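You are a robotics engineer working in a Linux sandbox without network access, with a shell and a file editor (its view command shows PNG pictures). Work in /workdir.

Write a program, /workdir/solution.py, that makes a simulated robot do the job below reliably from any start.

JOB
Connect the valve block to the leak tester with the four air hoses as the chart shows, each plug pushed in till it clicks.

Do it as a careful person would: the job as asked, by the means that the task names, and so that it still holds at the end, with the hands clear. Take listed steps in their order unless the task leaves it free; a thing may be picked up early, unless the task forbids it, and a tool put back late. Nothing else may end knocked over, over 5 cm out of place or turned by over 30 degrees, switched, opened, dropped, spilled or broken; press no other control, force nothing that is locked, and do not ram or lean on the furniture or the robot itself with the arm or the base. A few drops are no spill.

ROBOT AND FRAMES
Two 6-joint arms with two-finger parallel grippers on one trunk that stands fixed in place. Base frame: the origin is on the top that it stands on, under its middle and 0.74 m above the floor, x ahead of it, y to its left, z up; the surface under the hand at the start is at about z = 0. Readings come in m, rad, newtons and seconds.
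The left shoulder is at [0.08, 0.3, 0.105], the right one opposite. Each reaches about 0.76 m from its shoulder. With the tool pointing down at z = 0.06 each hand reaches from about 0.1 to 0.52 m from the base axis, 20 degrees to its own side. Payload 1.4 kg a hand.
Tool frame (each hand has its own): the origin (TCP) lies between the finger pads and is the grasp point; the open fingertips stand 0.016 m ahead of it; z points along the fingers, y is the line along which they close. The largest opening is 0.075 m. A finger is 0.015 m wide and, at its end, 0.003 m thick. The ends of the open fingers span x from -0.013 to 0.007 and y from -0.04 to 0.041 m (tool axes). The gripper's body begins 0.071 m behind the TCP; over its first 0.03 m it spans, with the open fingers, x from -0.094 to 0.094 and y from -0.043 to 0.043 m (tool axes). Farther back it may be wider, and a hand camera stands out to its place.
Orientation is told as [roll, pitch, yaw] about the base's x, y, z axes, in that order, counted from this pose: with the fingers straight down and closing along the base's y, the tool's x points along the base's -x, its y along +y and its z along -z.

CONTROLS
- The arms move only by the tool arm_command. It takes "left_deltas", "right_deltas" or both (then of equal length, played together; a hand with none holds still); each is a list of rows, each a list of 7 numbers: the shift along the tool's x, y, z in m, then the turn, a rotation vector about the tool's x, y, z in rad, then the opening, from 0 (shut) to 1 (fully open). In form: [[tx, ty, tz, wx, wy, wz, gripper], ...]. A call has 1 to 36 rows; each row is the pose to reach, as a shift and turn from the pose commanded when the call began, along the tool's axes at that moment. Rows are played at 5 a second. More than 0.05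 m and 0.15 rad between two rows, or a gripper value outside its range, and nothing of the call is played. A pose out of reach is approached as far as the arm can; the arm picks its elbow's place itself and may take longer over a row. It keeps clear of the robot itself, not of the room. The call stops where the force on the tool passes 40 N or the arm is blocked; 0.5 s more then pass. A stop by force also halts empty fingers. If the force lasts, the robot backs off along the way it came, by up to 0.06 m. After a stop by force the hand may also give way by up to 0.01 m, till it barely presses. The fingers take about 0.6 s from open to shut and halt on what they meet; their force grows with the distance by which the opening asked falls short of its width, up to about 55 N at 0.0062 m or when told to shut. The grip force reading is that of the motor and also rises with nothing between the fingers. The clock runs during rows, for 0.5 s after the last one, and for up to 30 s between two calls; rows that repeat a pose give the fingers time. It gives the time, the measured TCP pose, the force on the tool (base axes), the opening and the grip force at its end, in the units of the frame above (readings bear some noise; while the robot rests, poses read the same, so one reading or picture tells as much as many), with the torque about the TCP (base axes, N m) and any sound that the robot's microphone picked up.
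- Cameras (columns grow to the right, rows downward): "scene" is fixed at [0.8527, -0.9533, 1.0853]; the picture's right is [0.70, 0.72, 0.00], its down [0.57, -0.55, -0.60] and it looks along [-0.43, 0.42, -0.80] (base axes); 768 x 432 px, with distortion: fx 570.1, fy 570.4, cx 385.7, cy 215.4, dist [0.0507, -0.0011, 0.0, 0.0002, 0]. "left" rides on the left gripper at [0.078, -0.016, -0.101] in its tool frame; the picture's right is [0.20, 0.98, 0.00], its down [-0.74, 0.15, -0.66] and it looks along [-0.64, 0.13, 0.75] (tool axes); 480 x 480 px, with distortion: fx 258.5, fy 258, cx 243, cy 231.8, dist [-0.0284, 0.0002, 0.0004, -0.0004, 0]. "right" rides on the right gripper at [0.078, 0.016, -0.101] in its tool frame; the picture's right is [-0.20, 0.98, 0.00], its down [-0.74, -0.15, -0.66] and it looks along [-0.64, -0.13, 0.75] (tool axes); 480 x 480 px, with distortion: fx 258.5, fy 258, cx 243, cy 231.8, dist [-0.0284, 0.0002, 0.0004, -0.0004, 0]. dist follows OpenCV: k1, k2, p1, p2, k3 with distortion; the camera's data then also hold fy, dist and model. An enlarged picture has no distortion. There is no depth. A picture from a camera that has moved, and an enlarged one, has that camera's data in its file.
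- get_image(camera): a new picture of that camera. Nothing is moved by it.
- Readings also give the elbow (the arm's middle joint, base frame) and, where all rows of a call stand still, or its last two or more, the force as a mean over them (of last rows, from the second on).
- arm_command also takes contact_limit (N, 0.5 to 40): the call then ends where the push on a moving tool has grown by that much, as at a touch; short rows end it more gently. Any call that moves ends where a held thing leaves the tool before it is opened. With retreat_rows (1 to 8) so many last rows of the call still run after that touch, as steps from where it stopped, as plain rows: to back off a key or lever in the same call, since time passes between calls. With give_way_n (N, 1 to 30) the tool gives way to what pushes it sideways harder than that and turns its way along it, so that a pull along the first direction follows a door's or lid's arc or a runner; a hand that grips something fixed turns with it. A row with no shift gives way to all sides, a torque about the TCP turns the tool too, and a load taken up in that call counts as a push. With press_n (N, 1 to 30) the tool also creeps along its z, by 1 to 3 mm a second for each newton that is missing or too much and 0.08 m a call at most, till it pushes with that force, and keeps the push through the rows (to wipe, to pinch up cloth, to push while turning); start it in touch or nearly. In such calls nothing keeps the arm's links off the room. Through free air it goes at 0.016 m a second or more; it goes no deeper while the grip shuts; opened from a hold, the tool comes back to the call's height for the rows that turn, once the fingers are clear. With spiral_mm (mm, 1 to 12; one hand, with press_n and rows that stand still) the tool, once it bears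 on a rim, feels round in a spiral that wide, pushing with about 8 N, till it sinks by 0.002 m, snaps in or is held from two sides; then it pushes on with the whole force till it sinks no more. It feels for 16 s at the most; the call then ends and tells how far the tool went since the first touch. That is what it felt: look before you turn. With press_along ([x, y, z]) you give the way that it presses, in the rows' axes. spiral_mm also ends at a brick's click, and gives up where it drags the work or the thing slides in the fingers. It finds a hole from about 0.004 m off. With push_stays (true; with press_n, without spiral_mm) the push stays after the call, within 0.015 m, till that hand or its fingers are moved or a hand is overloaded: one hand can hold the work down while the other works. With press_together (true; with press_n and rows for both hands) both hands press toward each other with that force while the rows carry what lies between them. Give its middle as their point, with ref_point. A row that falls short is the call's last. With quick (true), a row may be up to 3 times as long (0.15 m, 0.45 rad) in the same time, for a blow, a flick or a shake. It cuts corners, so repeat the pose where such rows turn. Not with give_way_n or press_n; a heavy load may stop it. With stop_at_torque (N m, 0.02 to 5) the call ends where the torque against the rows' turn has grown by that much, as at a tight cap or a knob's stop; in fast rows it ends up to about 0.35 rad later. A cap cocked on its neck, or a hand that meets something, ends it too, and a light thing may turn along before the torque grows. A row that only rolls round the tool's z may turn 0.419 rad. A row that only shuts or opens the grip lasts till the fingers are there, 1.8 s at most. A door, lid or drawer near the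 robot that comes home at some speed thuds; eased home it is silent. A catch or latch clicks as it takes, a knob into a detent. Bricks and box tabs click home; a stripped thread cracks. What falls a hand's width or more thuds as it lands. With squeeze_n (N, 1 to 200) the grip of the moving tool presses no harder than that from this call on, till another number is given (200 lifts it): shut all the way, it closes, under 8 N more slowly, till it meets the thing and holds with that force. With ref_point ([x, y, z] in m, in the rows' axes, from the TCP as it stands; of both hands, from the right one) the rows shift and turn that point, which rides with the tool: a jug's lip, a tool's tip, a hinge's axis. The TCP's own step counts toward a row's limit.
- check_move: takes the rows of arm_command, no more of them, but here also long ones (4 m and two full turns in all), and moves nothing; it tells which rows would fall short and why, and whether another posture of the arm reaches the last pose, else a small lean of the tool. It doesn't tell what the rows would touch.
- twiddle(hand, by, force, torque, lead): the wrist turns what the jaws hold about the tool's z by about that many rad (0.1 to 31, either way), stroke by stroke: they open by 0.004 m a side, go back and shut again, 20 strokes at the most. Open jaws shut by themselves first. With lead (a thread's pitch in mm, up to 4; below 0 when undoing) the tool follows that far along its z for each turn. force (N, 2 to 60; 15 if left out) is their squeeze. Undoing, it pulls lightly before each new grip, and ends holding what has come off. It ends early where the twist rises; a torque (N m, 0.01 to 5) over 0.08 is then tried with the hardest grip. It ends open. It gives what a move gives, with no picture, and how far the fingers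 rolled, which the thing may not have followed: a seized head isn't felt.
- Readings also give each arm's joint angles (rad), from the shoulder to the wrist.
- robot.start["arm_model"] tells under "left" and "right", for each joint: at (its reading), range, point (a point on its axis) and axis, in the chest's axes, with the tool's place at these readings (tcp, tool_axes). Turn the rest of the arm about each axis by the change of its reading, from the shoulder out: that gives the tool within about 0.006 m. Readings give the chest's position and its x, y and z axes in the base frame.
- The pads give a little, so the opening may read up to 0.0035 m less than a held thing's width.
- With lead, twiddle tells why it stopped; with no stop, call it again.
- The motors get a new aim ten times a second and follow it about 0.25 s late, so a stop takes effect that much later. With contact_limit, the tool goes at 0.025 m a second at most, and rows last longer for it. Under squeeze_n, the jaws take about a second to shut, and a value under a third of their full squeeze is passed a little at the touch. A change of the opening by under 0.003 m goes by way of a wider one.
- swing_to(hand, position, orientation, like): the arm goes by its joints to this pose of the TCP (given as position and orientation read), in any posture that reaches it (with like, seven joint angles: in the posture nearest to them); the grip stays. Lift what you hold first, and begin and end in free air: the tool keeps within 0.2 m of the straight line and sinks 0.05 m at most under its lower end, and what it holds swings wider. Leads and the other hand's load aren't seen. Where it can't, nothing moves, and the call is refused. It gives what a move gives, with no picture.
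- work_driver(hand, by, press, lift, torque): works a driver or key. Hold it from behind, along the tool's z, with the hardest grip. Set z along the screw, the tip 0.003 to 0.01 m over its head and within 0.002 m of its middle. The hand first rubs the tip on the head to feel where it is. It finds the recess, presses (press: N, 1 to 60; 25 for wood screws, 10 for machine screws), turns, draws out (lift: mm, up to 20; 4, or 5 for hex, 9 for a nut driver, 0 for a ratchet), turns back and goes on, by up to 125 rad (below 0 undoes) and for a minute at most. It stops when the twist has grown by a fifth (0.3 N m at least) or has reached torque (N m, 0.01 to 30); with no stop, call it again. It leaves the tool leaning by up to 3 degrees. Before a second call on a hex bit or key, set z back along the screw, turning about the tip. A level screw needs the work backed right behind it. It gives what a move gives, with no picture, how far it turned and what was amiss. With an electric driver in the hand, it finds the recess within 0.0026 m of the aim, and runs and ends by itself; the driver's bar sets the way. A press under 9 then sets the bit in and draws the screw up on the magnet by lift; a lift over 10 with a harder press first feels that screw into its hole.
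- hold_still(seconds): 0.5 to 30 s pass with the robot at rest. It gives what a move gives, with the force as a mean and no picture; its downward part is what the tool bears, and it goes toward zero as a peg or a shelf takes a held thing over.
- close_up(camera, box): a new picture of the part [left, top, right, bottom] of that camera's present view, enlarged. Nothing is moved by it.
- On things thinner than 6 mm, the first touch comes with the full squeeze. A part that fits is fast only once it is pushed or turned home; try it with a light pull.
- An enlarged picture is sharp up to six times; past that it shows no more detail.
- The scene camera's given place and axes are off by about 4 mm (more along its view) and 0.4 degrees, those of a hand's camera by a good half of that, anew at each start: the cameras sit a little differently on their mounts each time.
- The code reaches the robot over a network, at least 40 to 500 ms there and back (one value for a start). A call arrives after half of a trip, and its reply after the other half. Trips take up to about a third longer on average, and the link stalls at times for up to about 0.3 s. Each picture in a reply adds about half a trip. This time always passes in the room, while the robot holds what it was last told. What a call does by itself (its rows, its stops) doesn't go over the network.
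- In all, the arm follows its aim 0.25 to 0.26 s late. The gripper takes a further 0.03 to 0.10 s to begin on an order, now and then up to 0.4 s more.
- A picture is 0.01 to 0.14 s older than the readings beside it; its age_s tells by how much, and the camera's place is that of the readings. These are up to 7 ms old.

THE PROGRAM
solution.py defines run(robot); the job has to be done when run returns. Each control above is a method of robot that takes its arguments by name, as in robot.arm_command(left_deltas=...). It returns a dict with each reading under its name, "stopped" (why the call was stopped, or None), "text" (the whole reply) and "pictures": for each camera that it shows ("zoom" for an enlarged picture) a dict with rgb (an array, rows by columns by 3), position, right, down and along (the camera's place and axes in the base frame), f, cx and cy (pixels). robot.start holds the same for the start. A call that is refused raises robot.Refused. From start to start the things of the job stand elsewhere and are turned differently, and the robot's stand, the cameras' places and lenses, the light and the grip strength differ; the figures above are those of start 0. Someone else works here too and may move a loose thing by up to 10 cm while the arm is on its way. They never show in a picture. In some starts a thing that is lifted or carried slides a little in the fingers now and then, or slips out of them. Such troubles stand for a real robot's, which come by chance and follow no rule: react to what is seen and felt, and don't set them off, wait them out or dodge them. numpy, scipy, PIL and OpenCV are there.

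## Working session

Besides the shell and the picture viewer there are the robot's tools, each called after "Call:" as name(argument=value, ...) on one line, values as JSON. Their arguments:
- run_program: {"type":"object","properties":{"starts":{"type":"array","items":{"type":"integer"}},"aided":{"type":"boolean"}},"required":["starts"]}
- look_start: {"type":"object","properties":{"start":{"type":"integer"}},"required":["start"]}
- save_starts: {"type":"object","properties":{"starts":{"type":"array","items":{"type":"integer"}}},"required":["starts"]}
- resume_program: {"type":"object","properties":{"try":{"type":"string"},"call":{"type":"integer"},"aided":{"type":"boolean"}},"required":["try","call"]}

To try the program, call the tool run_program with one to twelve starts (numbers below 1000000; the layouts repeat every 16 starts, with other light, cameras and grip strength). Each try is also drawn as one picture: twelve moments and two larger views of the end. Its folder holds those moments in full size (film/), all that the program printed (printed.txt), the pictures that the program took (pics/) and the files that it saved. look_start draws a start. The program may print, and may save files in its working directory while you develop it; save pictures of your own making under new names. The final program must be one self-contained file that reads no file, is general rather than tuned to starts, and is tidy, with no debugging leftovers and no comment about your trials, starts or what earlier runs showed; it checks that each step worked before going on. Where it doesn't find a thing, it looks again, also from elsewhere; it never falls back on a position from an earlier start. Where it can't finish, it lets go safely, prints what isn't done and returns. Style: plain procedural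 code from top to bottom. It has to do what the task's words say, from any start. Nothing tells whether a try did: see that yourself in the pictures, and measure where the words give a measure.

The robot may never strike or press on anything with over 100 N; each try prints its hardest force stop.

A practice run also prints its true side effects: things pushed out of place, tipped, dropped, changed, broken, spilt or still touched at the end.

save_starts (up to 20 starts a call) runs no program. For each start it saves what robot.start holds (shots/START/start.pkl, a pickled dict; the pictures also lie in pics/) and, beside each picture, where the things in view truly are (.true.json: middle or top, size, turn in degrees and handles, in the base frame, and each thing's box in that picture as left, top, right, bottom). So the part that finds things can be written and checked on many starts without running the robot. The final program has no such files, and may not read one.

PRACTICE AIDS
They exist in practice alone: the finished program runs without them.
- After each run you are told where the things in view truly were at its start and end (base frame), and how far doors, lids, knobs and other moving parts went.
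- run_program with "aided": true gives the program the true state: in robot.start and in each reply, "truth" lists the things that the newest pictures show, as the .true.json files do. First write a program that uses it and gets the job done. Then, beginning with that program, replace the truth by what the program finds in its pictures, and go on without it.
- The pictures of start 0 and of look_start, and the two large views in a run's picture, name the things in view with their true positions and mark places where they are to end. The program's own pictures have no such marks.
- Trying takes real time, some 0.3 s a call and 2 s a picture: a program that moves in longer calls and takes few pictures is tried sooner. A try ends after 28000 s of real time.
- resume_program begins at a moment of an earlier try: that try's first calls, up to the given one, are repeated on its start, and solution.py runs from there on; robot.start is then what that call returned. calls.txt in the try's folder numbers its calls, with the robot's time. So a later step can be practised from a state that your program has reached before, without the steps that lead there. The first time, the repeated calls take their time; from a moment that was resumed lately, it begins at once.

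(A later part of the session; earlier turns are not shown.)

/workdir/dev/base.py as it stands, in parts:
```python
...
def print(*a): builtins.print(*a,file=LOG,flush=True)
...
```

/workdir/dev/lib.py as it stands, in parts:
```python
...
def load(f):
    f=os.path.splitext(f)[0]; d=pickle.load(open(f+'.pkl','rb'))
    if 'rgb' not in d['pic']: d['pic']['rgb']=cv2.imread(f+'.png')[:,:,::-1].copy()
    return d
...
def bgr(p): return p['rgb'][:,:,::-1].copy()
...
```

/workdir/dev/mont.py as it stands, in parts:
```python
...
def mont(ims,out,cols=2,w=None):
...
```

Call:
run_program(starts=[36,37,38,39,42,45,46,47], aided=true)

```text
start 36: the program ran to its end; ended at 788 s after 463 calls; force stops 0; side effects: none; picture: runs/016_start36/film.png
truly, at the start (base frame, m): blue air hose middle [0.419, -0.246, 0.004]; blue hose plug middle [0.448, -0.554, 0.008], turned -171.0 degrees; blue hose plug middle [0.39, 0.063, 0.008], turned -169.0 degrees; red air hose middle [0.575, -0.341, 0.004]; red hose plug middle [0.58, -0.652, 0.008], turned -178.0 degrees; red hose plug middle [0.572, -0.032, 0.008], turned -177.0 degrees; yellow air hose middle [0.352, -0.441, 0.004]; yellow hose plug middle [0.345, -0.75, 0.008], turned -177.0 degrees; yellow hose plug middle [0.357, -0.13, 0.008], turned -178.0 degrees; green air hose middle [0.481, -0.391, 0.004]; green hose plug middle [0.457, -0.7, 0.008], turned 180.0 degrees; green hose plug middle [0.504, -0.082, 0.008], turned -179.0 degrees; hose chart middle [0.084, -0.735, 0.133], turned 93.0 degrees
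truly, at the end (base frame, m): blue air hose middle [0.467, -0.307, 0.023]; blue hose plug middle [0.325, -0.484, 0.045], turned -91.0 degrees; blue hose plug middle [0.325, -0.162, 0.045], turned 90.0 degrees; red air hose middle [0.469, -0.306, 0.025]; red hose plug middle [0.326, -0.438, 0.045], turned -94.0 degrees; red hose plug middle [0.325, -0.254, 0.045], turned -90.0 degrees; yellow air hose middle [0.47, -0.269, 0.024]; yellow hose plug middle [0.325, -0.392, 0.045], turned -90.0 degrees; yellow hose plug middle [0.325, -0.116, 0.045], turned 91.0 degrees; green air hose middle [0.483, -0.287, 0.028]; green hose plug middle [0.325, -0.346, 0.045], turned 90.0 degrees; green hose plug middle [0.325, -0.208, 0.045], turned 106.0 degrees
All four hoses are connected.

start 37: the program ran to its end; ended at 707 s after 485 calls; force stops 0; side effects: none; picture: runs/016_start37/film.png
truly, at the start (base frame, m): blue air hose middle [0.35, -0.232, 0.004]; blue hose plug middle [0.341, -0.542, 0.008], turned -178.0 degrees; blue hose plug middle [0.361, 0.078, 0.008], turned -176.0 degrees; red air hose middle [0.58, -0.381, 0.004]; red hose plug middle [0.589, -0.691, 0.008], turned -177.0 degrees; red hose plug middle [0.573, -0.071, 0.008], turned -176.0 degrees; yellow air hose middle [0.391, -0.301, 0.004]; yellow hose plug middle [0.35, -0.608, 0.008], turned 176.0 degrees; yellow hose plug middle [0.431, 0.007, 0.008], turned 176.0 degrees; green air hose middle [0.479, -0.324, 0.004]; green hose plug middle [0.466, -0.633, 0.008], turned -178.0 degrees; green hose plug middle [0.492, -0.014, 0.008], turned -177.0 degrees
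truly, at the end (base frame, m): blue air hose middle [0.467, -0.334, 0.021]; blue hose plug middle [0.325, -0.484, 0.045], turned -91.0 degrees; blue hose plug middle [0.325, -0.162, 0.045], turned 90.0 degrees; red air hose middle [0.568, -0.331, -0.036]; red hose plug middle [0.325, -0.438, 0.045], turned -104.0 degrees; red hose plug middle [0.685, -0.264, -0.26], turned 44.0 degrees; yellow air hose middle [0.474, -0.263, 0.024]; yellow hose plug middle [0.325, -0.392, 0.045], turned -92.0 degrees; yellow hose plug middle [0.325, -0.116, 0.045], turned 90.0 degrees; green air hose middle [0.482, -0.293, 0.026]; green hose plug middle [0.325, -0.346, 0.045], turned -97.0 degrees; green hose plug middle [0.326, -0.208, 0.045], turned 88.0 degrees; hose chart middle [0.104, -0.722, 0.133], turned 75.0 degrees
Not done: the red hose is not in port 1 of the tester.

start 38: the program ran to its end; ended at 90 s after 53 calls; force stops 0; side effects: none; picture: runs/016_start38/film.png
truly, at the start (base frame, m): blue air hose middle [0.461, -0.236, 0.004]; blue hose plug middle [0.441, -0.546, 0.008], turned -180.0 degrees; blue hose plug middle [0.482, 0.073, 0.008], turned -177.0 degrees; red air hose middle [0.566, -0.395, 0.004]; red hose plug middle [0.555, -0.705, 0.008], turned 179.0 degrees; red hose plug middle [0.58, -0.086, 0.008], turned 180.0 degrees; yellow air hose middle [0.383, -0.409, 0.008]; yellow hose plug middle [0.414, -0.717, 0.008], turned -172.0 degrees; yellow hose plug middle [0.374, -0.098, 0.008], turned 1.0 degrees; green air hose middle [0.395, -0.388, 0.004]; green hose plug middle [0.335, -0.691, 0.008], turned 175.0 degrees; green hose plug middle [0.434, -0.08, 0.008], turned -169.0 degrees
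truly, at the end (base frame, m): blue air hose middle [0.461, -0.236, 0.004]; blue hose plug middle [0.441, -0.546, 0.008], turned -180.0 degrees; blue hose plug middle [0.482, 0.073, 0.008], turned -177.0 degrees; red air hose middle [0.566, -0.395, 0.004]; red hose plug middle [0.555, -0.705, 0.008], turned 179.0 degrees; red hose plug middle [0.58, -0.086, 0.008], turned 180.0 degrees; yellow air hose middle [0.383, -0.409, 0.008]; yellow hose plug middle [0.414, -0.717, 0.008], turned -172.0 degrees; yellow hose plug middle [0.374, -0.098, 0.008], turned 1.0 degrees; green air hose middle [0.395, -0.388, 0.004]; green hose plug middle [0.335, -0.691, 0.008], turned 175.0 degrees; green hose plug middle [0.434, -0.08, 0.008], turned -169.0 degrees; hose chart middle [0.041, -0.696, 0.133], turned 96.0 degrees
Not done: no hose is connected; the chart could not be made out.

start 39: the program ran to its end; ended at 113 s after 94 calls; force stops 0; side effects: none; picture: runs/016_start39/film.png
truly, at the start (base frame, m): blue air hose middle [0.351, -0.221, 0.006]; blue hose plug middle [0.343, -0.531, 0.008], turned -178.0 degrees; blue hose plug middle [0.38, 0.088, 0.008], turned -3.0 degrees; red air hose middle [0.578, -0.302, 0.004]; red hose plug middle [0.559, -0.612, 0.008], turned 178.0 degrees; red hose plug middle [0.6, 0.007, 0.008], turned 178.0 degrees; yellow air hose middle [0.388, -0.323, 0.004]; yellow hose plug middle [0.398, -0.631, 0.008], turned -168.0 degrees; yellow hose plug middle [0.335, -0.019, 0.008], turned -103.0 degrees; green air hose middle [0.474, -0.171, 0.004]; green hose plug middle [0.489, -0.48, 0.008], turned -173.0 degrees; green hose plug middle [0.458, 0.139, 0.008], turned -171.0 degrees; hose chart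 middle [0.048, -0.713, 0.133], turned 93.0 degrees
truly, at the end (base frame, m): blue air hose middle [0.351, -0.221, 0.006]; blue hose plug middle [0.343, -0.531, 0.008], turned -178.0 degrees; blue hose plug middle [0.38, 0.088, 0.008], turned -3.0 degrees; red air hose middle [0.578, -0.302, 0.004]; red hose plug middle [0.559, -0.612, 0.008], turned 178.0 degrees; red hose plug middle [0.6, 0.007, 0.008], turned 178.0 degrees; yellow air hose middle [0.388, -0.323, 0.004]; yellow hose plug middle [0.398, -0.631, 0.008], turned -168.0 degrees; yellow hose plug middle [0.335, -0.019, 0.008], turned -103.0 degrees; green air hose middle [0.474, -0.171, 0.004]; green hose plug middle [0.489, -0.48, 0.008], turned -173.0 degrees; green hose plug middle [0.458, 0.139, 0.008], turned -171.0 degrees; hose chart middle [0.048, -0.713, 0.133], turned 93.0 degrees
Not done: the red hose is not in port 1 of the tester.
Not done: the green hose is not in port 2 of the tester.
Not done: the blue hose is not in port 3 of the tester.
Not done: the yellow hose is not in port 4 of the tester.
Not done: the blue hose is not in port FILL of the valve.
Not done: the red hose is not in port VENT of the valve.
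Not done: the yellow hose is not in port CLAMP of the valve.
Not done: the green hose is not in port LIFT of the valve.

start 42: the program ran to its end; ended at 577 s after 463 calls; force stops 0; side effects: none; picture: runs/016_start42/film.png
truly, at the start (base frame, m): blue air hose middle [0.377, -0.304, 0.007]; blue hose plug middle [0.333, -0.606, 0.009], turned -15.0 degrees; blue hose plug middle [0.325, -0.006, 0.008], turned -158.0 degrees; red air hose middle [0.51, -0.355, 0.005]; red hose plug middle [0.464, -0.657, 0.008], turned 173.0 degrees; red hose plug middle [0.542, -0.048, 0.008], turned 179.0 degrees; yellow air hose middle [0.487, -0.433, 0.007]; yellow hose plug middle [0.525, -0.734, 0.008], turned -172.0 degrees; yellow hose plug middle [0.373, -0.16, 0.008], turned 45.0 degrees; green air hose middle [0.44, -0.183, 0.005]; green hose plug middle [0.342, -0.469, 0.008], turned -45.0 degrees; green hose plug middle [0.472, 0.123, 0.008], turned -180.0 degrees; hose chart middle [0.008, -0.667, 0.133], turned 91.0 degrees
truly, at the end (base frame, m): blue air hose middle [0.461, -0.314, 0.024]; blue hose plug middle [0.325, -0.484, 0.045], turned -90.0 degrees; blue hose plug middle [0.325, -0.162, 0.045], turned -90.0 degrees; red air hose middle [0.471, -0.31, 0.026]; red hose plug middle [0.325, -0.438, 0.045], turned -94.0 degrees; red hose plug middle [0.325, -0.254, 0.045], turned -89.0 degrees; yellow air hose middle [0.47, -0.257, 0.022]; yellow hose plug middle [0.325, -0.392, 0.045], turned -92.0 degrees; yellow hose plug middle [0.325, -0.116, 0.045], turned 91.0 degrees; green air hose middle [0.456, -0.221, 0.027]; green hose plug middle [0.325, -0.346, 0.045], turned -93.0 degrees; green hose plug middle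 [0.325, -0.208, 0.045], turned -90.0 degrees; hose chart middle [0.008, -0.667, 0.133], turned 91.0 degrees
All four hoses are connected.

start 45: the program ran to its end; ended at 599 s after 397 calls; force stops 0; side effects: none; picture: runs/016_start45/film.png
truly, at the start (base frame, m): blue air hose middle [0.384, -0.198, 0.004]; blue hose plug middle [0.444, -0.498, 0.008], turned -172.0 degrees; blue hose plug middle [0.324, 0.103, 0.008], turned -167.0 degrees; red air hose middle [0.568, -0.38, 0.004]; red hose plug middle [0.552, -0.69, 0.008], turned 178.0 degrees; red hose plug middle [0.586, -0.071, 0.008], turned 179.0 degrees; yellow air hose middle [0.366, -0.277, 0.006]; yellow hose plug middle [0.441, -0.577, 0.008], turned 91.0 degrees; yellow hose plug middle [0.318, 0.028, 0.009], turned 93.0 degrees; green air hose middle [0.385, -0.377, 0.006]; green hose plug middle [0.356, -0.684, 0.009], turned 89.0 degrees; green hose plug middle [0.477, -0.084, 0.008], turned 8.0 degrees; hose chart middle [0.125, -0.701, 0.133], turned 105.0 degrees
truly, at the end (base frame, m): blue air hose middle [0.428, -0.267, 0.028]; blue hose plug middle [0.325, -0.484, 0.045], turned -91.0 degrees; blue hose plug middle [0.339, 0.009, 0.009], turned 86.0 degrees; red air hose middle [0.572, -0.35, -0.039]; red hose plug middle [0.325, -0.438, 0.045], turned -89.0 degrees; red hose plug middle [0.687, -0.302, -0.273], turned 22.0 degrees; yellow air hose middle [0.514, -0.261, 0.016]; yellow hose plug middle [0.325, -0.392, 0.045], turned 89.0 degrees; yellow hose plug middle [0.458, -0.021, 0.008], turned 140.0 degrees; green air hose middle [0.475, -0.282, 0.028]; green hose plug middle [0.325, -0.346, 0.045], turned 89.0 degrees; green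 hose plug middle [0.325, -0.208, 0.045], turned -91.0 degrees; hose chart middle [0.125, -0.701, 0.133], turned 105.0 degrees
Not done: the red hose is not in port 1 of the tester.
Not done: the blue hose is not in port 3 of the tester.
Not done: the yellow hose is not in port 4 of the tester.

start 46: the program ran to its end; ended at 680 s after 560 calls; force stops 0; side effects: none; picture: runs/016_start46/film.png
truly, at the start (base frame, m): blue air hose middle [0.45, -0.304, 0.004]; blue hose plug middle [0.448, -0.614, 0.008], turned -168.0 degrees; blue hose plug middle [0.464, 0.006, 0.008], turned -173.0 degrees; red air hose middle [0.483, -0.442, 0.004]; red hose plug middle [0.47, -0.752, 0.008], turned -164.0 degrees; red hose plug middle [0.485, -0.131, 0.008], turned -170.0 degrees; yellow air hose middle [0.352, -0.274, 0.004]; yellow hose plug middle [0.327, -0.581, 0.008], turned 174.0 degrees; yellow hose plug middle [0.349, 0.036, 0.008], turned -173.0 degrees; green air hose middle [0.512, -0.252, 0.004]; green hose plug middle [0.522, -0.562, 0.008], turned -174.0 degrees; green hose plug middle [0.501, 0.058, 0.008], turned -172.0 degrees; hose chart middle [0.014, -0.717, 0.133], turned 103.0 degrees
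truly, at the end (base frame, m): blue air hose middle [0.466, -0.329, 0.022]; blue hose plug middle [0.325, -0.484, 0.045], turned -91.0 degrees; blue hose plug middle [0.325, -0.162, 0.045], turned 90.0 degrees; red air hose middle [0.479, -0.345, 0.022]; red hose plug middle [0.325, -0.438, 0.045], turned -93.0 degrees; red hose plug middle [0.325, -0.254, 0.045], turned 83.0 degrees; yellow air hose middle [0.471, -0.235, 0.021]; yellow hose plug middle [0.325, -0.392, 0.045], turned -90.0 degrees; yellow hose plug middle [0.325, -0.116, 0.045], turned 90.0 degrees; green air hose middle [0.419, -0.141, 0.016]; green hose plug middle [0.325, -0.346, 0.045], turned -92.0 degrees; green hose plug middle [0.267, 0.08, 0.008], turned 62.0 degrees
Not done: the green hose is not in port 2 of the tester.

start 47: the program ran to its end; ended at 593 s after 464 calls; force stops 0; side effects: none; picture: runs/016_start47/film.png
truly, at the start (base frame, m): blue air hose middle [0.415, -0.319, 0.004]; blue hose plug middle [0.391, -0.628, 0.008], turned -169.0 degrees; blue hose plug middle [0.464, -0.013, 0.008], turned -175.0 degrees; red air hose middle [0.521, -0.429, 0.004]; red hose plug middle [0.596, -0.729, 0.008], turned -155.0 degrees; red hose plug middle [0.451, -0.127, 0.008], turned -83.0 degrees; yellow air hose middle [0.36, -0.4, 0.004]; yellow hose plug middle [0.379, -0.708, 0.008], turned -179.0 degrees; yellow hose plug middle [0.34, -0.09, 0.008], turned -174.0 degrees; green air hose middle [0.53, -0.332, 0.005]; green hose plug middle [0.502, -0.638, 0.008], turned 77.0 degrees; green hose plug middle [0.511, -0.024, 0.008], turned -9.0 degrees; hose chart middle [0.018, -0.683, 0.133], turned 76.0 degrees
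truly, at the end (base frame, m): blue air hose middle [0.459, -0.319, 0.023]; blue hose plug middle [0.325, -0.484, 0.045], turned -91.0 degrees; blue hose plug middle [0.326, -0.161, 0.045], turned 92.0 degrees; red air hose middle [0.456, -0.37, 0.023]; red hose plug middle [0.325, -0.438, 0.045], turned -89.0 degrees; red hose plug middle [0.325, -0.254, 0.045], turned -90.0 degrees; yellow air hose middle [0.435, -0.288, 0.026]; yellow hose plug middle [0.325, -0.392, 0.045], turned -89.0 degrees; yellow hose plug middle [0.325, -0.116, 0.045], turned 88.0 degrees; green air hose middle [0.471, -0.314, 0.031]; green hose plug middle [0.325, -0.346, 0.045], turned -63.0 degrees; green hose plug middle [0.325, -0.208, 0.045], turned 90.0 degrees; hose chart middle [0.018, -0.683, 0.133], turned 76.0 degrees
All four hoses are connected.
```

```bash
cd /workdir/dev; ./st.sh 016_start{36,37,42,45,46,47} | cut -c1-130; for s in 38 39; do grep -E "^(locate|learn|calib|survey|plan_step)" ../runs/016_start$s/log.txt | head -7 | cut -c1-220; done; grep -hE "^(locate|calib)" ../runs/016_start4*/log.txt | cut -c1-120
```

```text
== 016_start36
 1 v2 r plug r c3.23 (582,-649,270) b00 [110 -35 20]>400,-628,60,-35,0 g OK t=76 =36
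 2 v2 r in r c0.01 (403,-625,245) b00 [246 3 0]>-12 g g P OK t=161 =92
 3 v1 b in r c0.37 (450,-551,274) b00 [259 3 0]>-12 g P OK t=221 =131
 4 v4 g in r c1.07 (460,-697,266) b00 [246 3 -15]>-12 g g P OK t=295 =179
 5 t1 r plug l c1.52 (597,19,99) b00 [269 25 -15]>274,-15,360,25,0 g {heard: thud]} OK t=340 =198
 6 v3 y plug r c0.53 (347,-747,268) b00 [88 -20 10]>379,-645,60,-20,0 g OK t=378 =216
 7 v3 y in r c0.05 (381,-644,249) b00 [244 3 0]>-12 g P OK t=438 =255
 8 t1 r plug l c0.00 (318,65,90) b00 [90 0 0]>283,42,120,0,0 g OK t=476 =272
 9 t1 r in r c0.36 (285,41,111) b00 [126 3 0]>12 g g P OK t=553 =319
10 t2 g plug l c0.40 (474,-2,129) b00 [129 -20 0]>281,30,160,-20,0 g OK t=590 =337
11 t2 g in r c0.08 (274,30,156) b00 [156 3 5]>17 g P OK t=655 =380
12 t3 b in l c0.78 (406,4,115) b00 [106 3 15]>-37 g P OK t=720 =420
13 t4 y in l c1.53 (318,-45,131) b00 [146 3 -20]>-32 g P OK t=783 =460
== 016_start37
 1 v2 r hose r c1.27 (586,-529,286) b16 [107 -35 10]>477,-515,60,-35,18 g OK t=65 =35
 2 v2 r in r c0.05 (375,-650,230) b00 [231 3 0]>-12 g P OK t=115 =77
 3 v3 y in r c0.62 (353,-602,264) b00 [244 3 0]>-12 g P OK t=164 =119
 4 v4 g in r c0.15 (469,-614,255) b00 [250 3 -5]>-10 g P OK t=215 =162
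 5 v1 b plug r c0.00 (344,-535,268) b00 [88 0 0]>377,-586,60,0,0 g OK t=248 =179
 6 v1 b in r c0.05 (381,-584,253) b00 [248 3 0]>-12 g P OK t=295 =218
 7 t2 g plug l c0.91 (491,19,129) b00 [119 -20 -0]>283,33,140,-20,0 g OK t=324 =235
 8 t2 g in r c0.22 (293,39,135) b00 [135 3 5]>17 g P OK t=378 =278
 9 t4 y plug l c0.60 (498,-28,122) b00 [122 -25 5]>383,78,120,-25,0 g OK t=410 =295
10 t3 b in l c0.10 (350,6,113) b00 [113 3 5]>-37 g P OK t=464 =336
11 t1 r plug r c1.66 (567,-309,29) b00 [210 -15 -10]>441,-298,280,-15,0 nosight FAIL t=480 =344
12 t1 r plug r c1.73 (567,-309,29) b00 [200 -20 0]>441,-298,280,-20,0 nosight FAIL t=498 =352
13 t4 y in l c0.82 (418,14,122) b00 [107 3 15]>-32 g P OK t=558 =404
14 t1 r hose r c5.07 (517,-338,34) b06 [214 -5 -5]>451,-355,280,-5,0 g OK t=591 =423
15 t1 r in r c5.35 (532,-337,225) b00 [235 3 -10]>12 nosight FAIL t=606 =431
16 t1 r in r c5.35 (532,-337,225) b00 [235 3 -10]>12 nosight FAIL t=626 =441
17 t1 r hose r c0.81 (620,-298,183) b10 [183 -30 -5]>519,-298,180,-30,0 g OK t=655 =458
18 t1 r plug r c1.82 (573,-309,189) b00 [179 -20 0]>423,-298,180,-6,0 nosight FAIL t=671 =466
19 t1 r plug r c2.91 (574,-309,27) b00 [188 -20 -5]>441,-298,280,-20,0 nosight FAIL t=687 =474
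20 t1 r plug r c2.91 (574,-309,27) b00 [188 -20 -5]>441,-298,280,-20,0 nosight FAIL t=704 =482
== 016_start42
 1 v2 r in r c0.27 (470,-652,249) b00 [249 3 -10]>-12 g P OK t=74 =59
 2 v1 b in r c0.17 (338,-600,253) b00 [243 3 0]>-12 g P OK t=116 =100
 3 v3 y in r c0.06 (364,-572,249) b00 [249 3 5]>-12 g P OK t=162 =144
 4 t1 r plug l c0.72 (538,36,101) b00 [101 -25 10]>281,4,120,-25,0 g OK t=190 =163
 5 t1 r in r c0.37 (283,4,137) b00 [152 3 0]>10 g P OK t=232 =202
 6 t2 g plug l c0.04 (477,129,88) b00 [268 5 0]>285,107,160,5,0 g OK t=265 =222
 7 t3 b in l c0.05 (332,38,109) b00 [114 3 0]>-37 g P OK t=314 =265
 8 v4 g hose r c0.00 (415,-352,276) b04 [276 0 0]>474,-284,280,0,0 g OK t=344 =282
 9 v4 g in r c4.13 (480,-329,279) b00 [279 3 0]>-10 g P OK t=390 =321
10 t2 g plug l c0.00 (272,157,84) b00 [84 0 0]>284,31,140,0,0 g OK t=428 =338
11 t2 g in r c0.23 (278,57,115) b00 [126 3 0]>14 g P OK t=477 =383
12 t4 y hose l c0.53 (418,-100,137) b04 [137 -25 0]>371,-22,140,-25,0 {stopped in row 1 (left hand): the held t} g!0.0017 FAIL t=5
13 t4 y plug l c0.34 (384,-88,146) b00 [146 -20 0]>321,3,160,-20,0 g OK t=531 =417
14 t4 y in l c0.10 (318,4,141) b00 [141 3 0]>-29 g P OK t=575 =460
== 016_start45
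 1 v2 r plug r c2.57 (548,-687,268) b00 [98 -35 20]>293,-660,40,-35,0 g OK t=62 =34
 2 v2 r in r c0.01 (292,-664,223) b00 [223 3 0]>-12 g P OK t=106 =77
 3 v1 b in r c0.60 (437,-495,272) b00 [267 3 5]>-12 g P OK t=150 =116
 4 v3 y in r c1.31 (435,-574,285) b00 [260 3 5]>-12 g P OK t=194 =154
 5 t1 r plug r c1.98 (634,-388,150) b00 [150 -35 15]>289,-600,160,-35,0 nosight FAIL t=213 =164
 6 t1 r plug r c1.94 (634,-388,150) b00 [150 -35 15]>289,-600,160,-35,0 nosight FAIL t=231 =174
 7 t1 r plug r c1.99 (634,-388,150) b00 [150 -35 15]>289,-600,160,-35,0 nosight FAIL t=246 =182
 8 v4 g in r c1.30 (351,-680,268) b00 [243 3 -0]>-10 g g P OK t=298 =227
 9 t1 r plug r c1.93 (633,-388,150) b00 [150 -35 15]>289,-600,160,-35,0 g!0.0041 FAIL t=327 =244
10 t1 r plug r c2.15 (636,-396,150) b00 [140 -35 15]>289,-600,160,-35,0 nosight FAIL t=344 =252
11 t1 r plug r c2.17 (636,-396,150) b00 [140 -35 15]>289,-600,160,-35,0 nosight FAIL t=360 =260
12 t1 r plug r c2.11 (636,-396,150) b00 [150 -35 15]>289,-600,160,-35,0 nosight FAIL t=376 =268
13 t1 r plug r c2.15 (636,-396,150) b00 [140 -35 15]>289,-600,160,-35,0 nosight FAIL t=393 =276
14 t1 r plug r c2.18 (636,-396,150) b00 [140 -35 15]>289,-600,160,-35,0 nosight FAIL t=409 =284
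15 t1 r plug r c2.19 (636,-396,150) b00 [140 -35 15]>289,-600,160,-35,0 nosight FAIL t=428 =292
16 t2 g plug l c0.66 (489,-70,79) b00 [249 5 -15]>261,-16,360,19,0 g OK t=469 =310
17 t1 r plug r c1.78 (631,-338,150) b00 [150 -35 10]>289,-600,160,-35,0 nosight FAIL t=491 =320
18 t2 g hose l c0.14 (309,6,92) b04 [93 -10 -5]>307,-30,160,-10,-0 g OK t=524 =337
19 t2 g in r c1.36 (293,33,99) b00 [119 3 0]>12 g P OK t=569 =376
20 t3 b plug l c1.46 (555,-35,96) b00 [96 -35 15]>326,16,120,-35,0 g OK t=597 =394
== 016_start46
 1 v4 g in r c0.67 (519,-565,272) b00 [262 3 -10]>-12 g P OK t=72 =58
 2 v1 b in r c1.10 (444,-618,276) b00 [251 3 -5]>-12 g g P OK t=121 =104
 3 v3 y in r c1.37 (325,-586,255) b00 [235 3 10]>-12 g P OK t=166 =148
 4 t1 r in r c0.62 (481,-147,90) b00 [95 3 15]>7 g P OK t=216 =196
 5 v2 r plug r c1.81 (463,-770,261) b00 [81 -35 20]>275,-669,60,-35,0 g OK t=249 =219
 6 v2 r in r c0.05 (283,-693,230) b00 [226 3 0]>-12 g P OK t=294 =263
 7 t2 g plug l c0.19 (486,66,111) b00 [111 -10 5]>272,18,140,-10,0 g OK t=322 =281
 8 t2 g in r c0.09 (270,10,148) b00 [148 3 5]>14 {the right forearm leant on something, up} {the right forearm leant on something,
 9 t2 g in r c0.09 (270,10,148) b00 [148 3 5]>14 {the right forearm leant on something, up} {the right forearm leant on something,
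10 t2 g in r c0.09 (270,10,148) b00 [148 3 5]>14 {the right forearm leant on something, up} {the right forearm leant on something,
11 t3 b in l c0.24 (451,34,92) b00 [87 3 10]>-37 {hardest press of base, trunk or arm so f} {hardest press of base, trunk or arm s
12 t4 y in l c0.24 (364,32,131) b00 [126 3 5]>-29 {hardest press of base, trunk or arm so f} {hardest press of base, trunk or arm 
13 t2 g plug r c0.08 (337,-41,117) b00 [298 0 -5]>268,21,320,0,0 {hardest press of base, trunk or arm so f} {hardest press of base
14 t2 g in r c0.02 (258,16,139) b00 [139 3 0]>14 {the right forearm leant on something, up} {the right forearm leant on something,
15 t2 g hose l c0.00 (289,-9,142) b04 [142 0 0]>314,19,180,0,0 {hardest press of base, trunk or arm so f} {hardest press of base, 
16 t2 g plug l c0.04 (270,56,150) b00 [150 0 0]>274,18,160,0,0 {hardest press of base, trunk or arm so f} {hardest press of base, 
17 t2 g in r c0.20 (270,18,171) b00 [171 3 10]>14 {the right forearm leant on something, up} {the right forearm leant on something
18 t2 g hose l c0.00 (309,12,171) b04 [171 0 0]>314,49,180,0,0 {right hand out of reach, approached as f} {hardest press of base, 
19 t2 g plug l c0.05 (269,67,154) b00 [154 0 0]>274,18,160,0,0 {right hand out of reach, approached as f} {hardest press of base, 
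20 t2 g in r c0.23 (265,63,156) b00 [156 3 10]>14 {right hand out of reach, approached as f} {hardest press of base, trunk or arm 
== 016_start47
 1 v2 r hose r c1.14 (570,-577,298) b16 [119 -35 5]>336,-665,220,-35,-18 g OK t=57 =33
 2 v2 r in r c0.99 (509,-633,17) b00 [32 3 15]>-12 g nolabel P OK t=110 =77
 3 v3 y plug r c0.41 (388,-712,274) b00 [94 -20 5]>324,-668,40,-20,0 g OK t=146 =98
 4 v3 y in r c0.35 (333,-686,251) b00 [236 3 0]>-12 g P OK t=195 =144
 5 v1 b in r c1.06 (400,-632,274) b00 [249 3 0]>-12 g P OK t=242 =186
 6 v4 g plug r c1.15 (499,-698,294) b00 [114 -35 5]>385,-666,60,-35,0 g OK t=277 =207
 7 v4 g in r c0.35 (409,-696,249) b00 [239 3 -10]>-12 g P OK t=326 =250
 8 t1 r in r c5.06 (375,-265,103) b00 [103 3 -5]>10 g P OK t=372 =289
 9 t3 b in l c0.15 (453,9,62) b00 [57 3 5]>-37 g P OK t=433 =337
10 t2 g plug l c0.12 (437,-44,64) b00 [244 5 -5]>280,88,260,19,0 g OK t=465 =358
11 t2 g in r c0.37 (275,54,115) b00 [126 3 0]>17 g P OK t=512 =400
12 t4 y plug l c0.30 (348,-24,84) b00 [84 -15 -5]>320,6,120,-15,0 g OK t=545 =421
13 t4 y in r c0.81 (322,7,107) b00 [122 3 0]>20 g P OK t=591 =461
locate_units True [324.5, -294.2, 45.0] [0.0, 0.0, 0.2] [0.1, 0.2, 0.4]
learn_wiring None [86.0, -690.0, 115.0]
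survey scene r(588,-85,88,0.87) r(565,-698,268,0.80) y(383,-97,92,0.85) y(424,-710,276,0.76) g(442,-80,83,0.87) g(347,-681,255,0.80) b(490,73,86,0.90) b(451,-538,266,0.82)
locate_units True [600.1, -1.7, 45.0] [0.0, 0.0, -4.1] [-21.3, -22.2, -114.1]
learn_wiring [('tester', 0, 'red'), ('tester', 1, 'green'), ('tester', 2, 'blue'), ('tester', 3, 'yellow'), ('valve', 0, 'blue'), ('valve', 1, 'red'), ('valve', 2, 'yellow'), ('valve', 3, 'green')] [94.0, -658.0, 115.0]
calibrate left [0.0, 0.0, 0.0, 0.0, 0.0, 0.0]
calibrate right [0.0, 0.0, 0.0, 0.0, 0.0, 0.0]
survey scene r(605,10,86,0.91) r(568,-538,266,0.83) r(574,-467,259,0.56) g(506,-422,274,0.78)
plan_step None
survey scene r(605,9,86,0.91) r(568,-538,266,0.83) r(574,-467,259,0.56) g(505,-422,274,0.78)
locate_units True [321.1, -296.6, 45.0] [0.0, 0.0, -0.0] [-0.6, 0.5, -2.0]
calibrate left [-4.0, -6.0, 11.0, -5.0, -2.0, 2.0]
calibrate right [-9.0, 24.0, -31.0, 22.0, -22.0, 21.0]
locate_units True [309.3, -301.1, 45.0] [0.0, 0.0, 0.3] [-1.1, 0.8, -2.6]
calibrate left [2.0, -2.0, 17.0, 11.0, -14.0, -14.0]
calibrate right [-4.0, -8.0, 6.0, 20.0, -1.0, -6.0]
locate_units True [312.4, -310.8, 45.0] [0.0, 0.0, 0.2] [2.6, -5.4, 11.2]
calibrate left [13.0, 23.0, -16.0, 4.0, 18.0, 58.0]
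calibrate right [-35.0, -34.0, 45.0, -9.0, -35.0, 25.0]
locate_units True [321.7, -308.2, 45.0] [0.0, 0.0, 0.4] [1.0, -1.6, 3.5]
calibrate left [1.0, 35.0, -25.0, -23.0, 2.0, -7.0]
calibrate right [-13.0, 4.0, -1.0, -6.0, 7.0, -8.0]
```

```bash
cd /workdir/dev; ls ../runs/016_start39/*.png | head -12 | xargs -n1 basename | tr '\n' ' '; ls ../runs/016_start38/*.png | head -12| xargs -n1 basename | tr '\n' ' '; cat mont.py; python3 - <<'E'
import cv2,numpy as np,glob
a=sorted(glob.glob('/workdir/runs/016_start39/0*_s*.png'))[:4]; b=sorted(glob.glob('/workdir/runs/016_start38/0*_s*.png'))[:4]
print(a,b)
I=[cv2.resize(cv2.imread(f),(768,432)) for f in (a[0],a[1],b[0],b[3])]
cv2.imwrite('/workdir/view/a.png',np.vstack([np.hstack(I[:2]),np.hstack(I[2:])]))
E
```

```text
001_s.png 002_sz.png 003_sz.png 004_sz.png 005_sz.png 006_s.png 007_sz.png 008_sz.png 009_sz.png 010_s.png 011_sz.png 012_s.png 001_s.png 002_sz.png 003_s.png 004_sz.png 005_s.png 006_sz.png 007_r.png 008_r.png 009_rz.png 010_r.png 011_rz.png 012_r.png import sys,cv2,numpy as np
def mont(ims,out,cols=2,w=None):
    ims=[cv2.imread(i) if isinstance(i,str) else i for i in ims]
    if w: ims=[cv2.resize(i,(w,int(round(i.shape[0]*w/i.shape[1]))),interpolation=cv2.INTER_AREA if i.shape[1]>w else cv2.INTER_CUBIC) for i in ims]
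    H=max(i.shape[0] for i in ims);W=max(i.shape[1] for i in ims)
    rows=(len(ims)+cols-1)//cols
    M=np.zeros((rows*H,cols*W,3),np.uint8)
    for k,i in enumerate(ims):
        if i.ndim==2:i=cv2.cvtColor(i,cv2.COLOR_GRAY2BGR)
        M[k//cols*H:k//cols*H+i.shape[0],k%cols*W:k%cols*W+i.shape[1]]=i
    cv2.imwrite(out,M)
if __name__=='__main__':
    mont(sys.argv[4:],sys.argv[1],int(sys.argv[2]),int(sys.argv[3]) or None)
['/workdir/runs/016_start39/001_s.png', '/workdir/runs/016_start39/002_sz.png', '/workdir/runs/016_start39/003_sz.png', '/workdir/runs/016_start39/004_sz.png'] ['/workdir/runs/016_start38/001_s.png', '/workdir/runs/016_start38/002_sz.png', '/workdir/runs/016_start38/003_s.png', '/workdir/runs/016_start38/004_sz.png']
```

View /workdir/view/a.png

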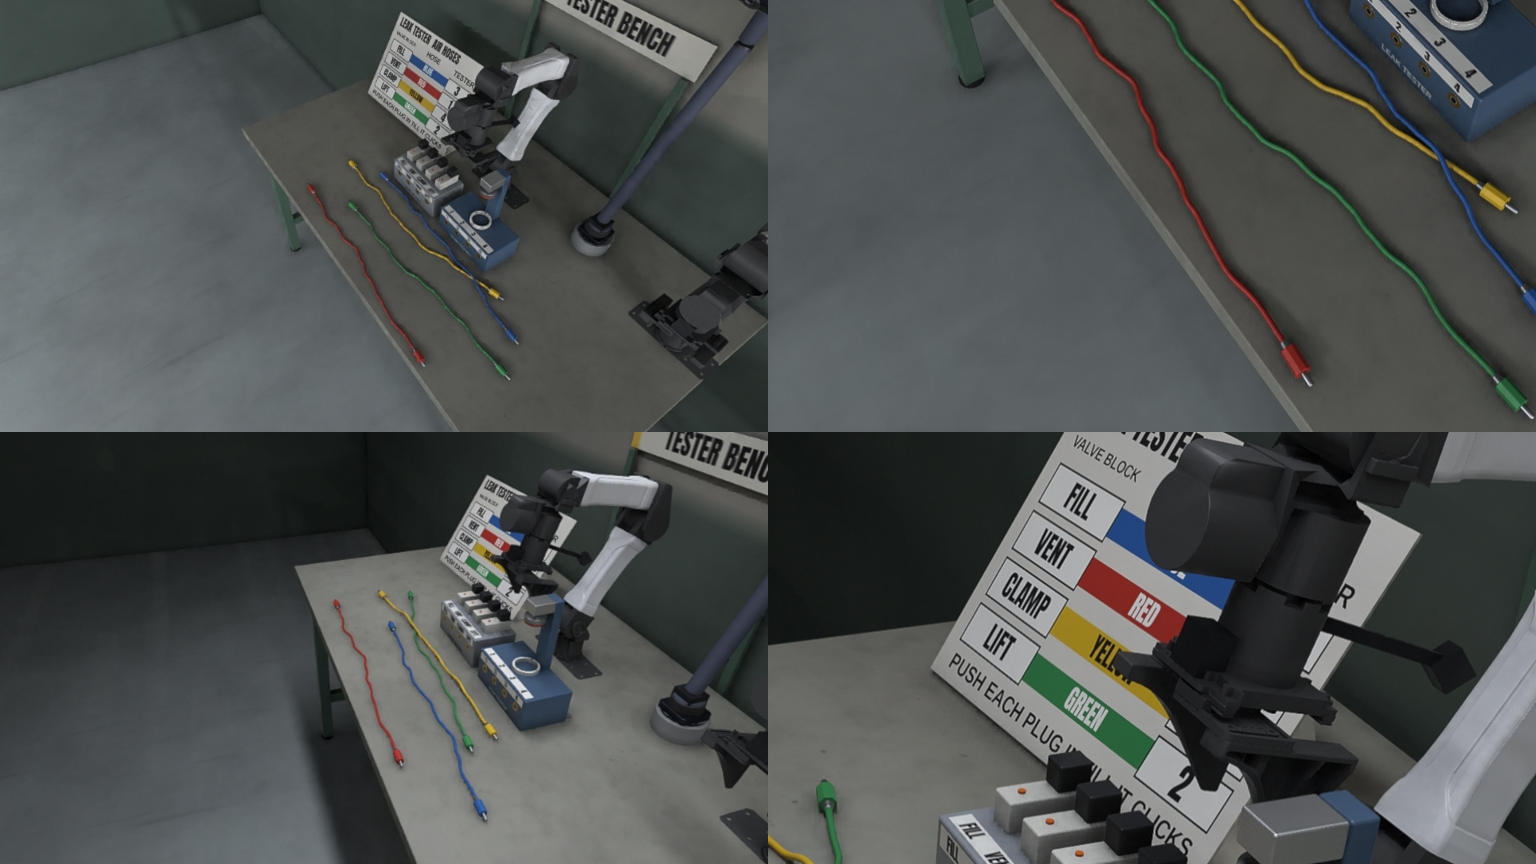

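```bash
cd /workdir/dev; python3 mont.py ../view/a.png 6 260 $(ls ../runs/016_start38/0*_r*.png | head -18); python3 - <<'E'
import pickle,glob,numpy as np
for f in sorted(glob.glob('/workdir/runs/01[0456]*/001_s.pkl')):
    d=pickle.load(open(f,'rb')); print(f.split('/')[3][9:],np.round(d['pic']['position'],2),int(d['pic']['f']),end='; ')
E
```

```text
21 [1.8  0.68 1.16] 570; 22 [ 0.74 -1.11  0.89] 534; 25 [ 0.6  -1.29  0.76] 472; 32 [1.01 0.35 1.  ] 528; 33 [ 0.68 -1.38  1.17] 570; 34 [ 0.63 -1.22  0.83] 570; 35 [ 1.22 -0.77  0.83] 570; 32 [1.01 0.35 1.  ] 528; 34 [ 0.63 -1.22  0.83] 570; 36 [ 1.01 -0.84  1.05] 570; 37 [ 0.88 -0.98  1.04] 567; 36 [ 1.01 -0.84  1.05] 570; 37 [ 0.88 -0.98  1.04] 567; 38 [0.84 0.62 0.78] 536; 39 [0.89 0.31 1.08] 461; 42 [ 0.93 -0.75  1.1 ] 570; 45 [ 1.05 -0.88  0.89] 559; 46 [ 0.84 -1.4   1.05] 570; 47 [ 0.82 -1.14  0.86] 507; 
```

View /workdir/view/a.png

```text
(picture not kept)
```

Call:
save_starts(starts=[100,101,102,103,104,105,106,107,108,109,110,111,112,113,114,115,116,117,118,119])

```text
shots/100: start.pkl, pics/000_scene.true.json, pics/000_right.true.json, pics/000_left.true.json
shots/101: start.pkl, pics/000_scene.true.json, pics/000_right.true.json, pics/000_left.true.json
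shots/102: start.pkl, pics/000_scene.true.json, pics/000_right.true.json, pics/000_left.true.json
shots/103: start.pkl, pics/000_scene.true.json, pics/000_right.true.json, pics/000_left.true.json
shots/104: start.pkl, pics/000_scene.true.json, pics/000_right.true.json, pics/000_left.true.json
shots/105: start.pkl, pics/000_scene.true.json, pics/000_right.true.json, pics/000_left.true.json
shots/106: start.pkl, pics/000_scene.true.json, pics/000_right.true.json, pics/000_left.true.json
shots/107: start.pkl, pics/000_scene.true.json, pics/000_right.true.json, pics/000_left.true.json
shots/108: start.pkl, pics/000_scene.true.json, pics/000_right.true.json, pics/000_left.true.json
shots/109: start.pkl, pics/000_scene.true.json, pics/000_right.true.json, pics/000_left.true.json
shots/110: start.pkl, pics/000_scene.true.json, pics/000_right.true.json, pics/000_left.true.json
shots/111: start.pkl, pics/000_scene.true.json, pics/000_right.true.json, pics/000_left.true.json
shots/112: start.pkl, pics/000_scene.true.json, pics/000_right.true.json, pics/000_left.true.json
shots/113: start.pkl, pics/000_scene.true.json, pics/000_right.true.json, pics/000_left.true.json
shots/114: start.pkl, pics/000_scene.true.json, pics/000_right.true.json, pics/000_left.true.json
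shots/115: start.pkl, pics/000_scene.true.json, pics/000_right.true.json, pics/000_left.true.json
shots/116: start.pkl, pics/000_scene.true.json, pics/000_right.true.json, pics/000_left.true.json
shots/117: start.pkl, pics/000_scene.true.json, pics/000_right.true.json, pics/000_left.true.json
shots/118: start.pkl, pics/000_scene.true.json, pics/000_right.true.json, pics/000_left.true.json
shots/119: start.pkl, pics/000_scene.true.json, pics/000_right.true.json, pics/000_left.true.json
```

```bash
cd /workdir/dev; ls ../shots | wc -l; python3 - <<'E'
from lib import *
ims=[]
for k in range(100,120):
    s=pickle.load(open('../shots/%d/start.pkl'%k,'rb')); p=s['pictures']['scene']
    print(k,k%16,np.round(p['position'],2),int(p['f']),end='; '); ims.append(bgr(p))
mont(ims,'../view/a.png',5,320)
E
```

```text
36
100 4 [0.97 0.24 1.09] 531; 101 5 [ 1.01 -1.8   1.24] 570; 102 6 [ 0.7  -1.12  0.89] 535; 103 7 [1.34 0.71 1.55] 570; 104 8 [ 0.66 -1.49  1.01] 570; 105 9 [ 0.74 -0.93  1.13] 570; 106 10 [ 0.68 -1.46  1.03] 570; 107 11 [ 0.79 -1.55  0.98] 570; 108 12 [ 0.82 -1.    0.91] 570; 109 13 [ 1.11 -0.96  0.75] 558; 110 14 [ 1.13 -0.9   0.83] 570; 111 15 [ 0.74 -1.32  0.61] 518; 112 0 [1.26 0.28 0.83] 570; 113 1 [ 0.44 -1.24  0.8 ] 525; 114 2 [ 0.64 -1.21  0.83] 570; 115 3 [ 1.15 -0.75  0.92] 570; 116 4 [0.88 0.26 1.12] 502; 117 5 [ 0.63 -1.79  1.36] 570; 118 6 [ 0.72 -1.16  0.84] 529; 119 7 [0.83 0.29 1.12] 490; 
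```

View /workdir/view/a.png

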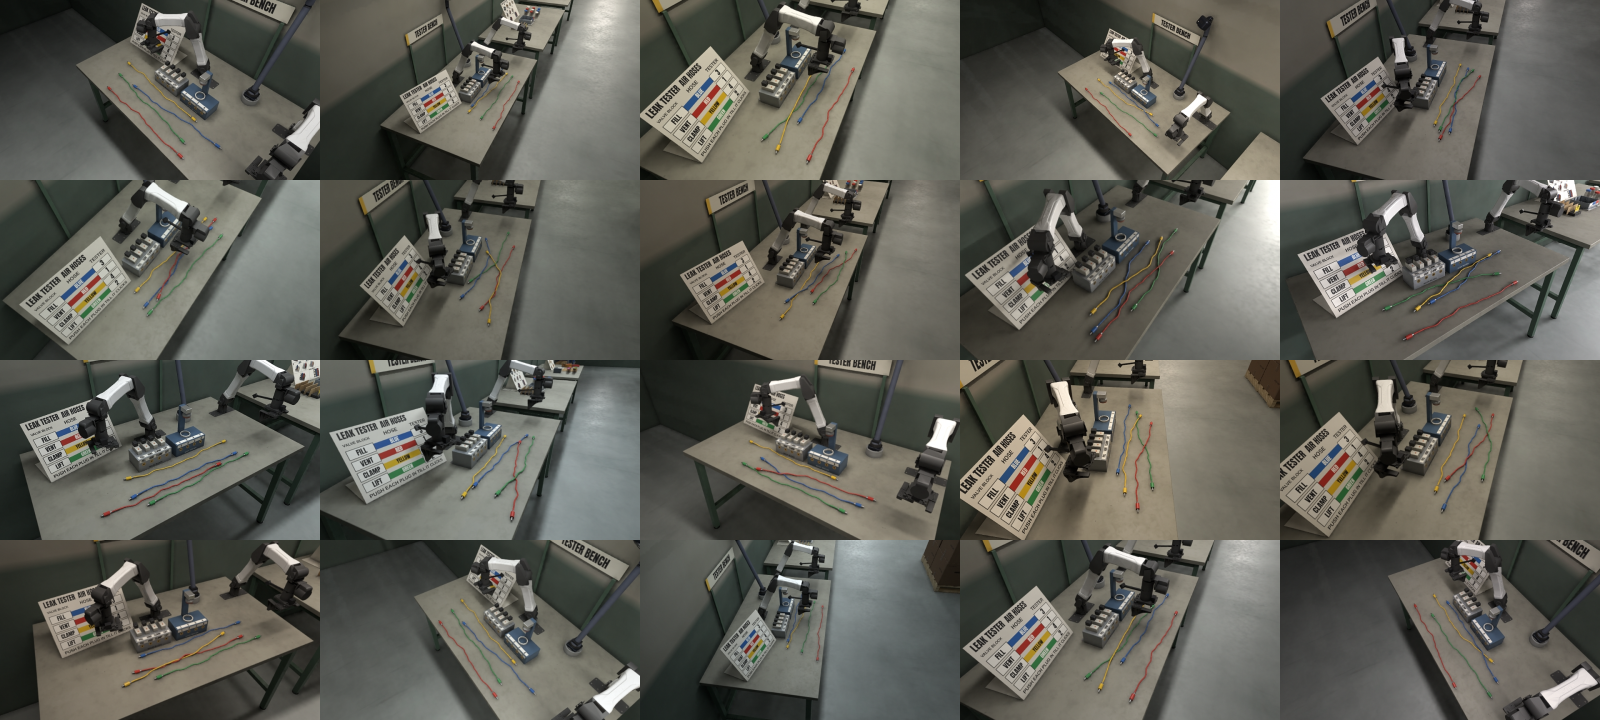

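```bash
cd /workdir/dev; python3 top.py 016_start37 1 2 3 4 5 7; cp ../view/a.png ../view/b.png; python3 top.py 016_start45 1 2 3 4 5 9; cp ../view/a.png ../view/c.png; python3 top.py 016_start36 2 3 5; python3 - <<'E'
import cv2,numpy as np
cv2.imwrite('/workdir/view/a.png',np.vstack([cv2.imread('/workdir/view/%s.png'%n) for n in 'bca']))
E
```

```text
(no output)
```

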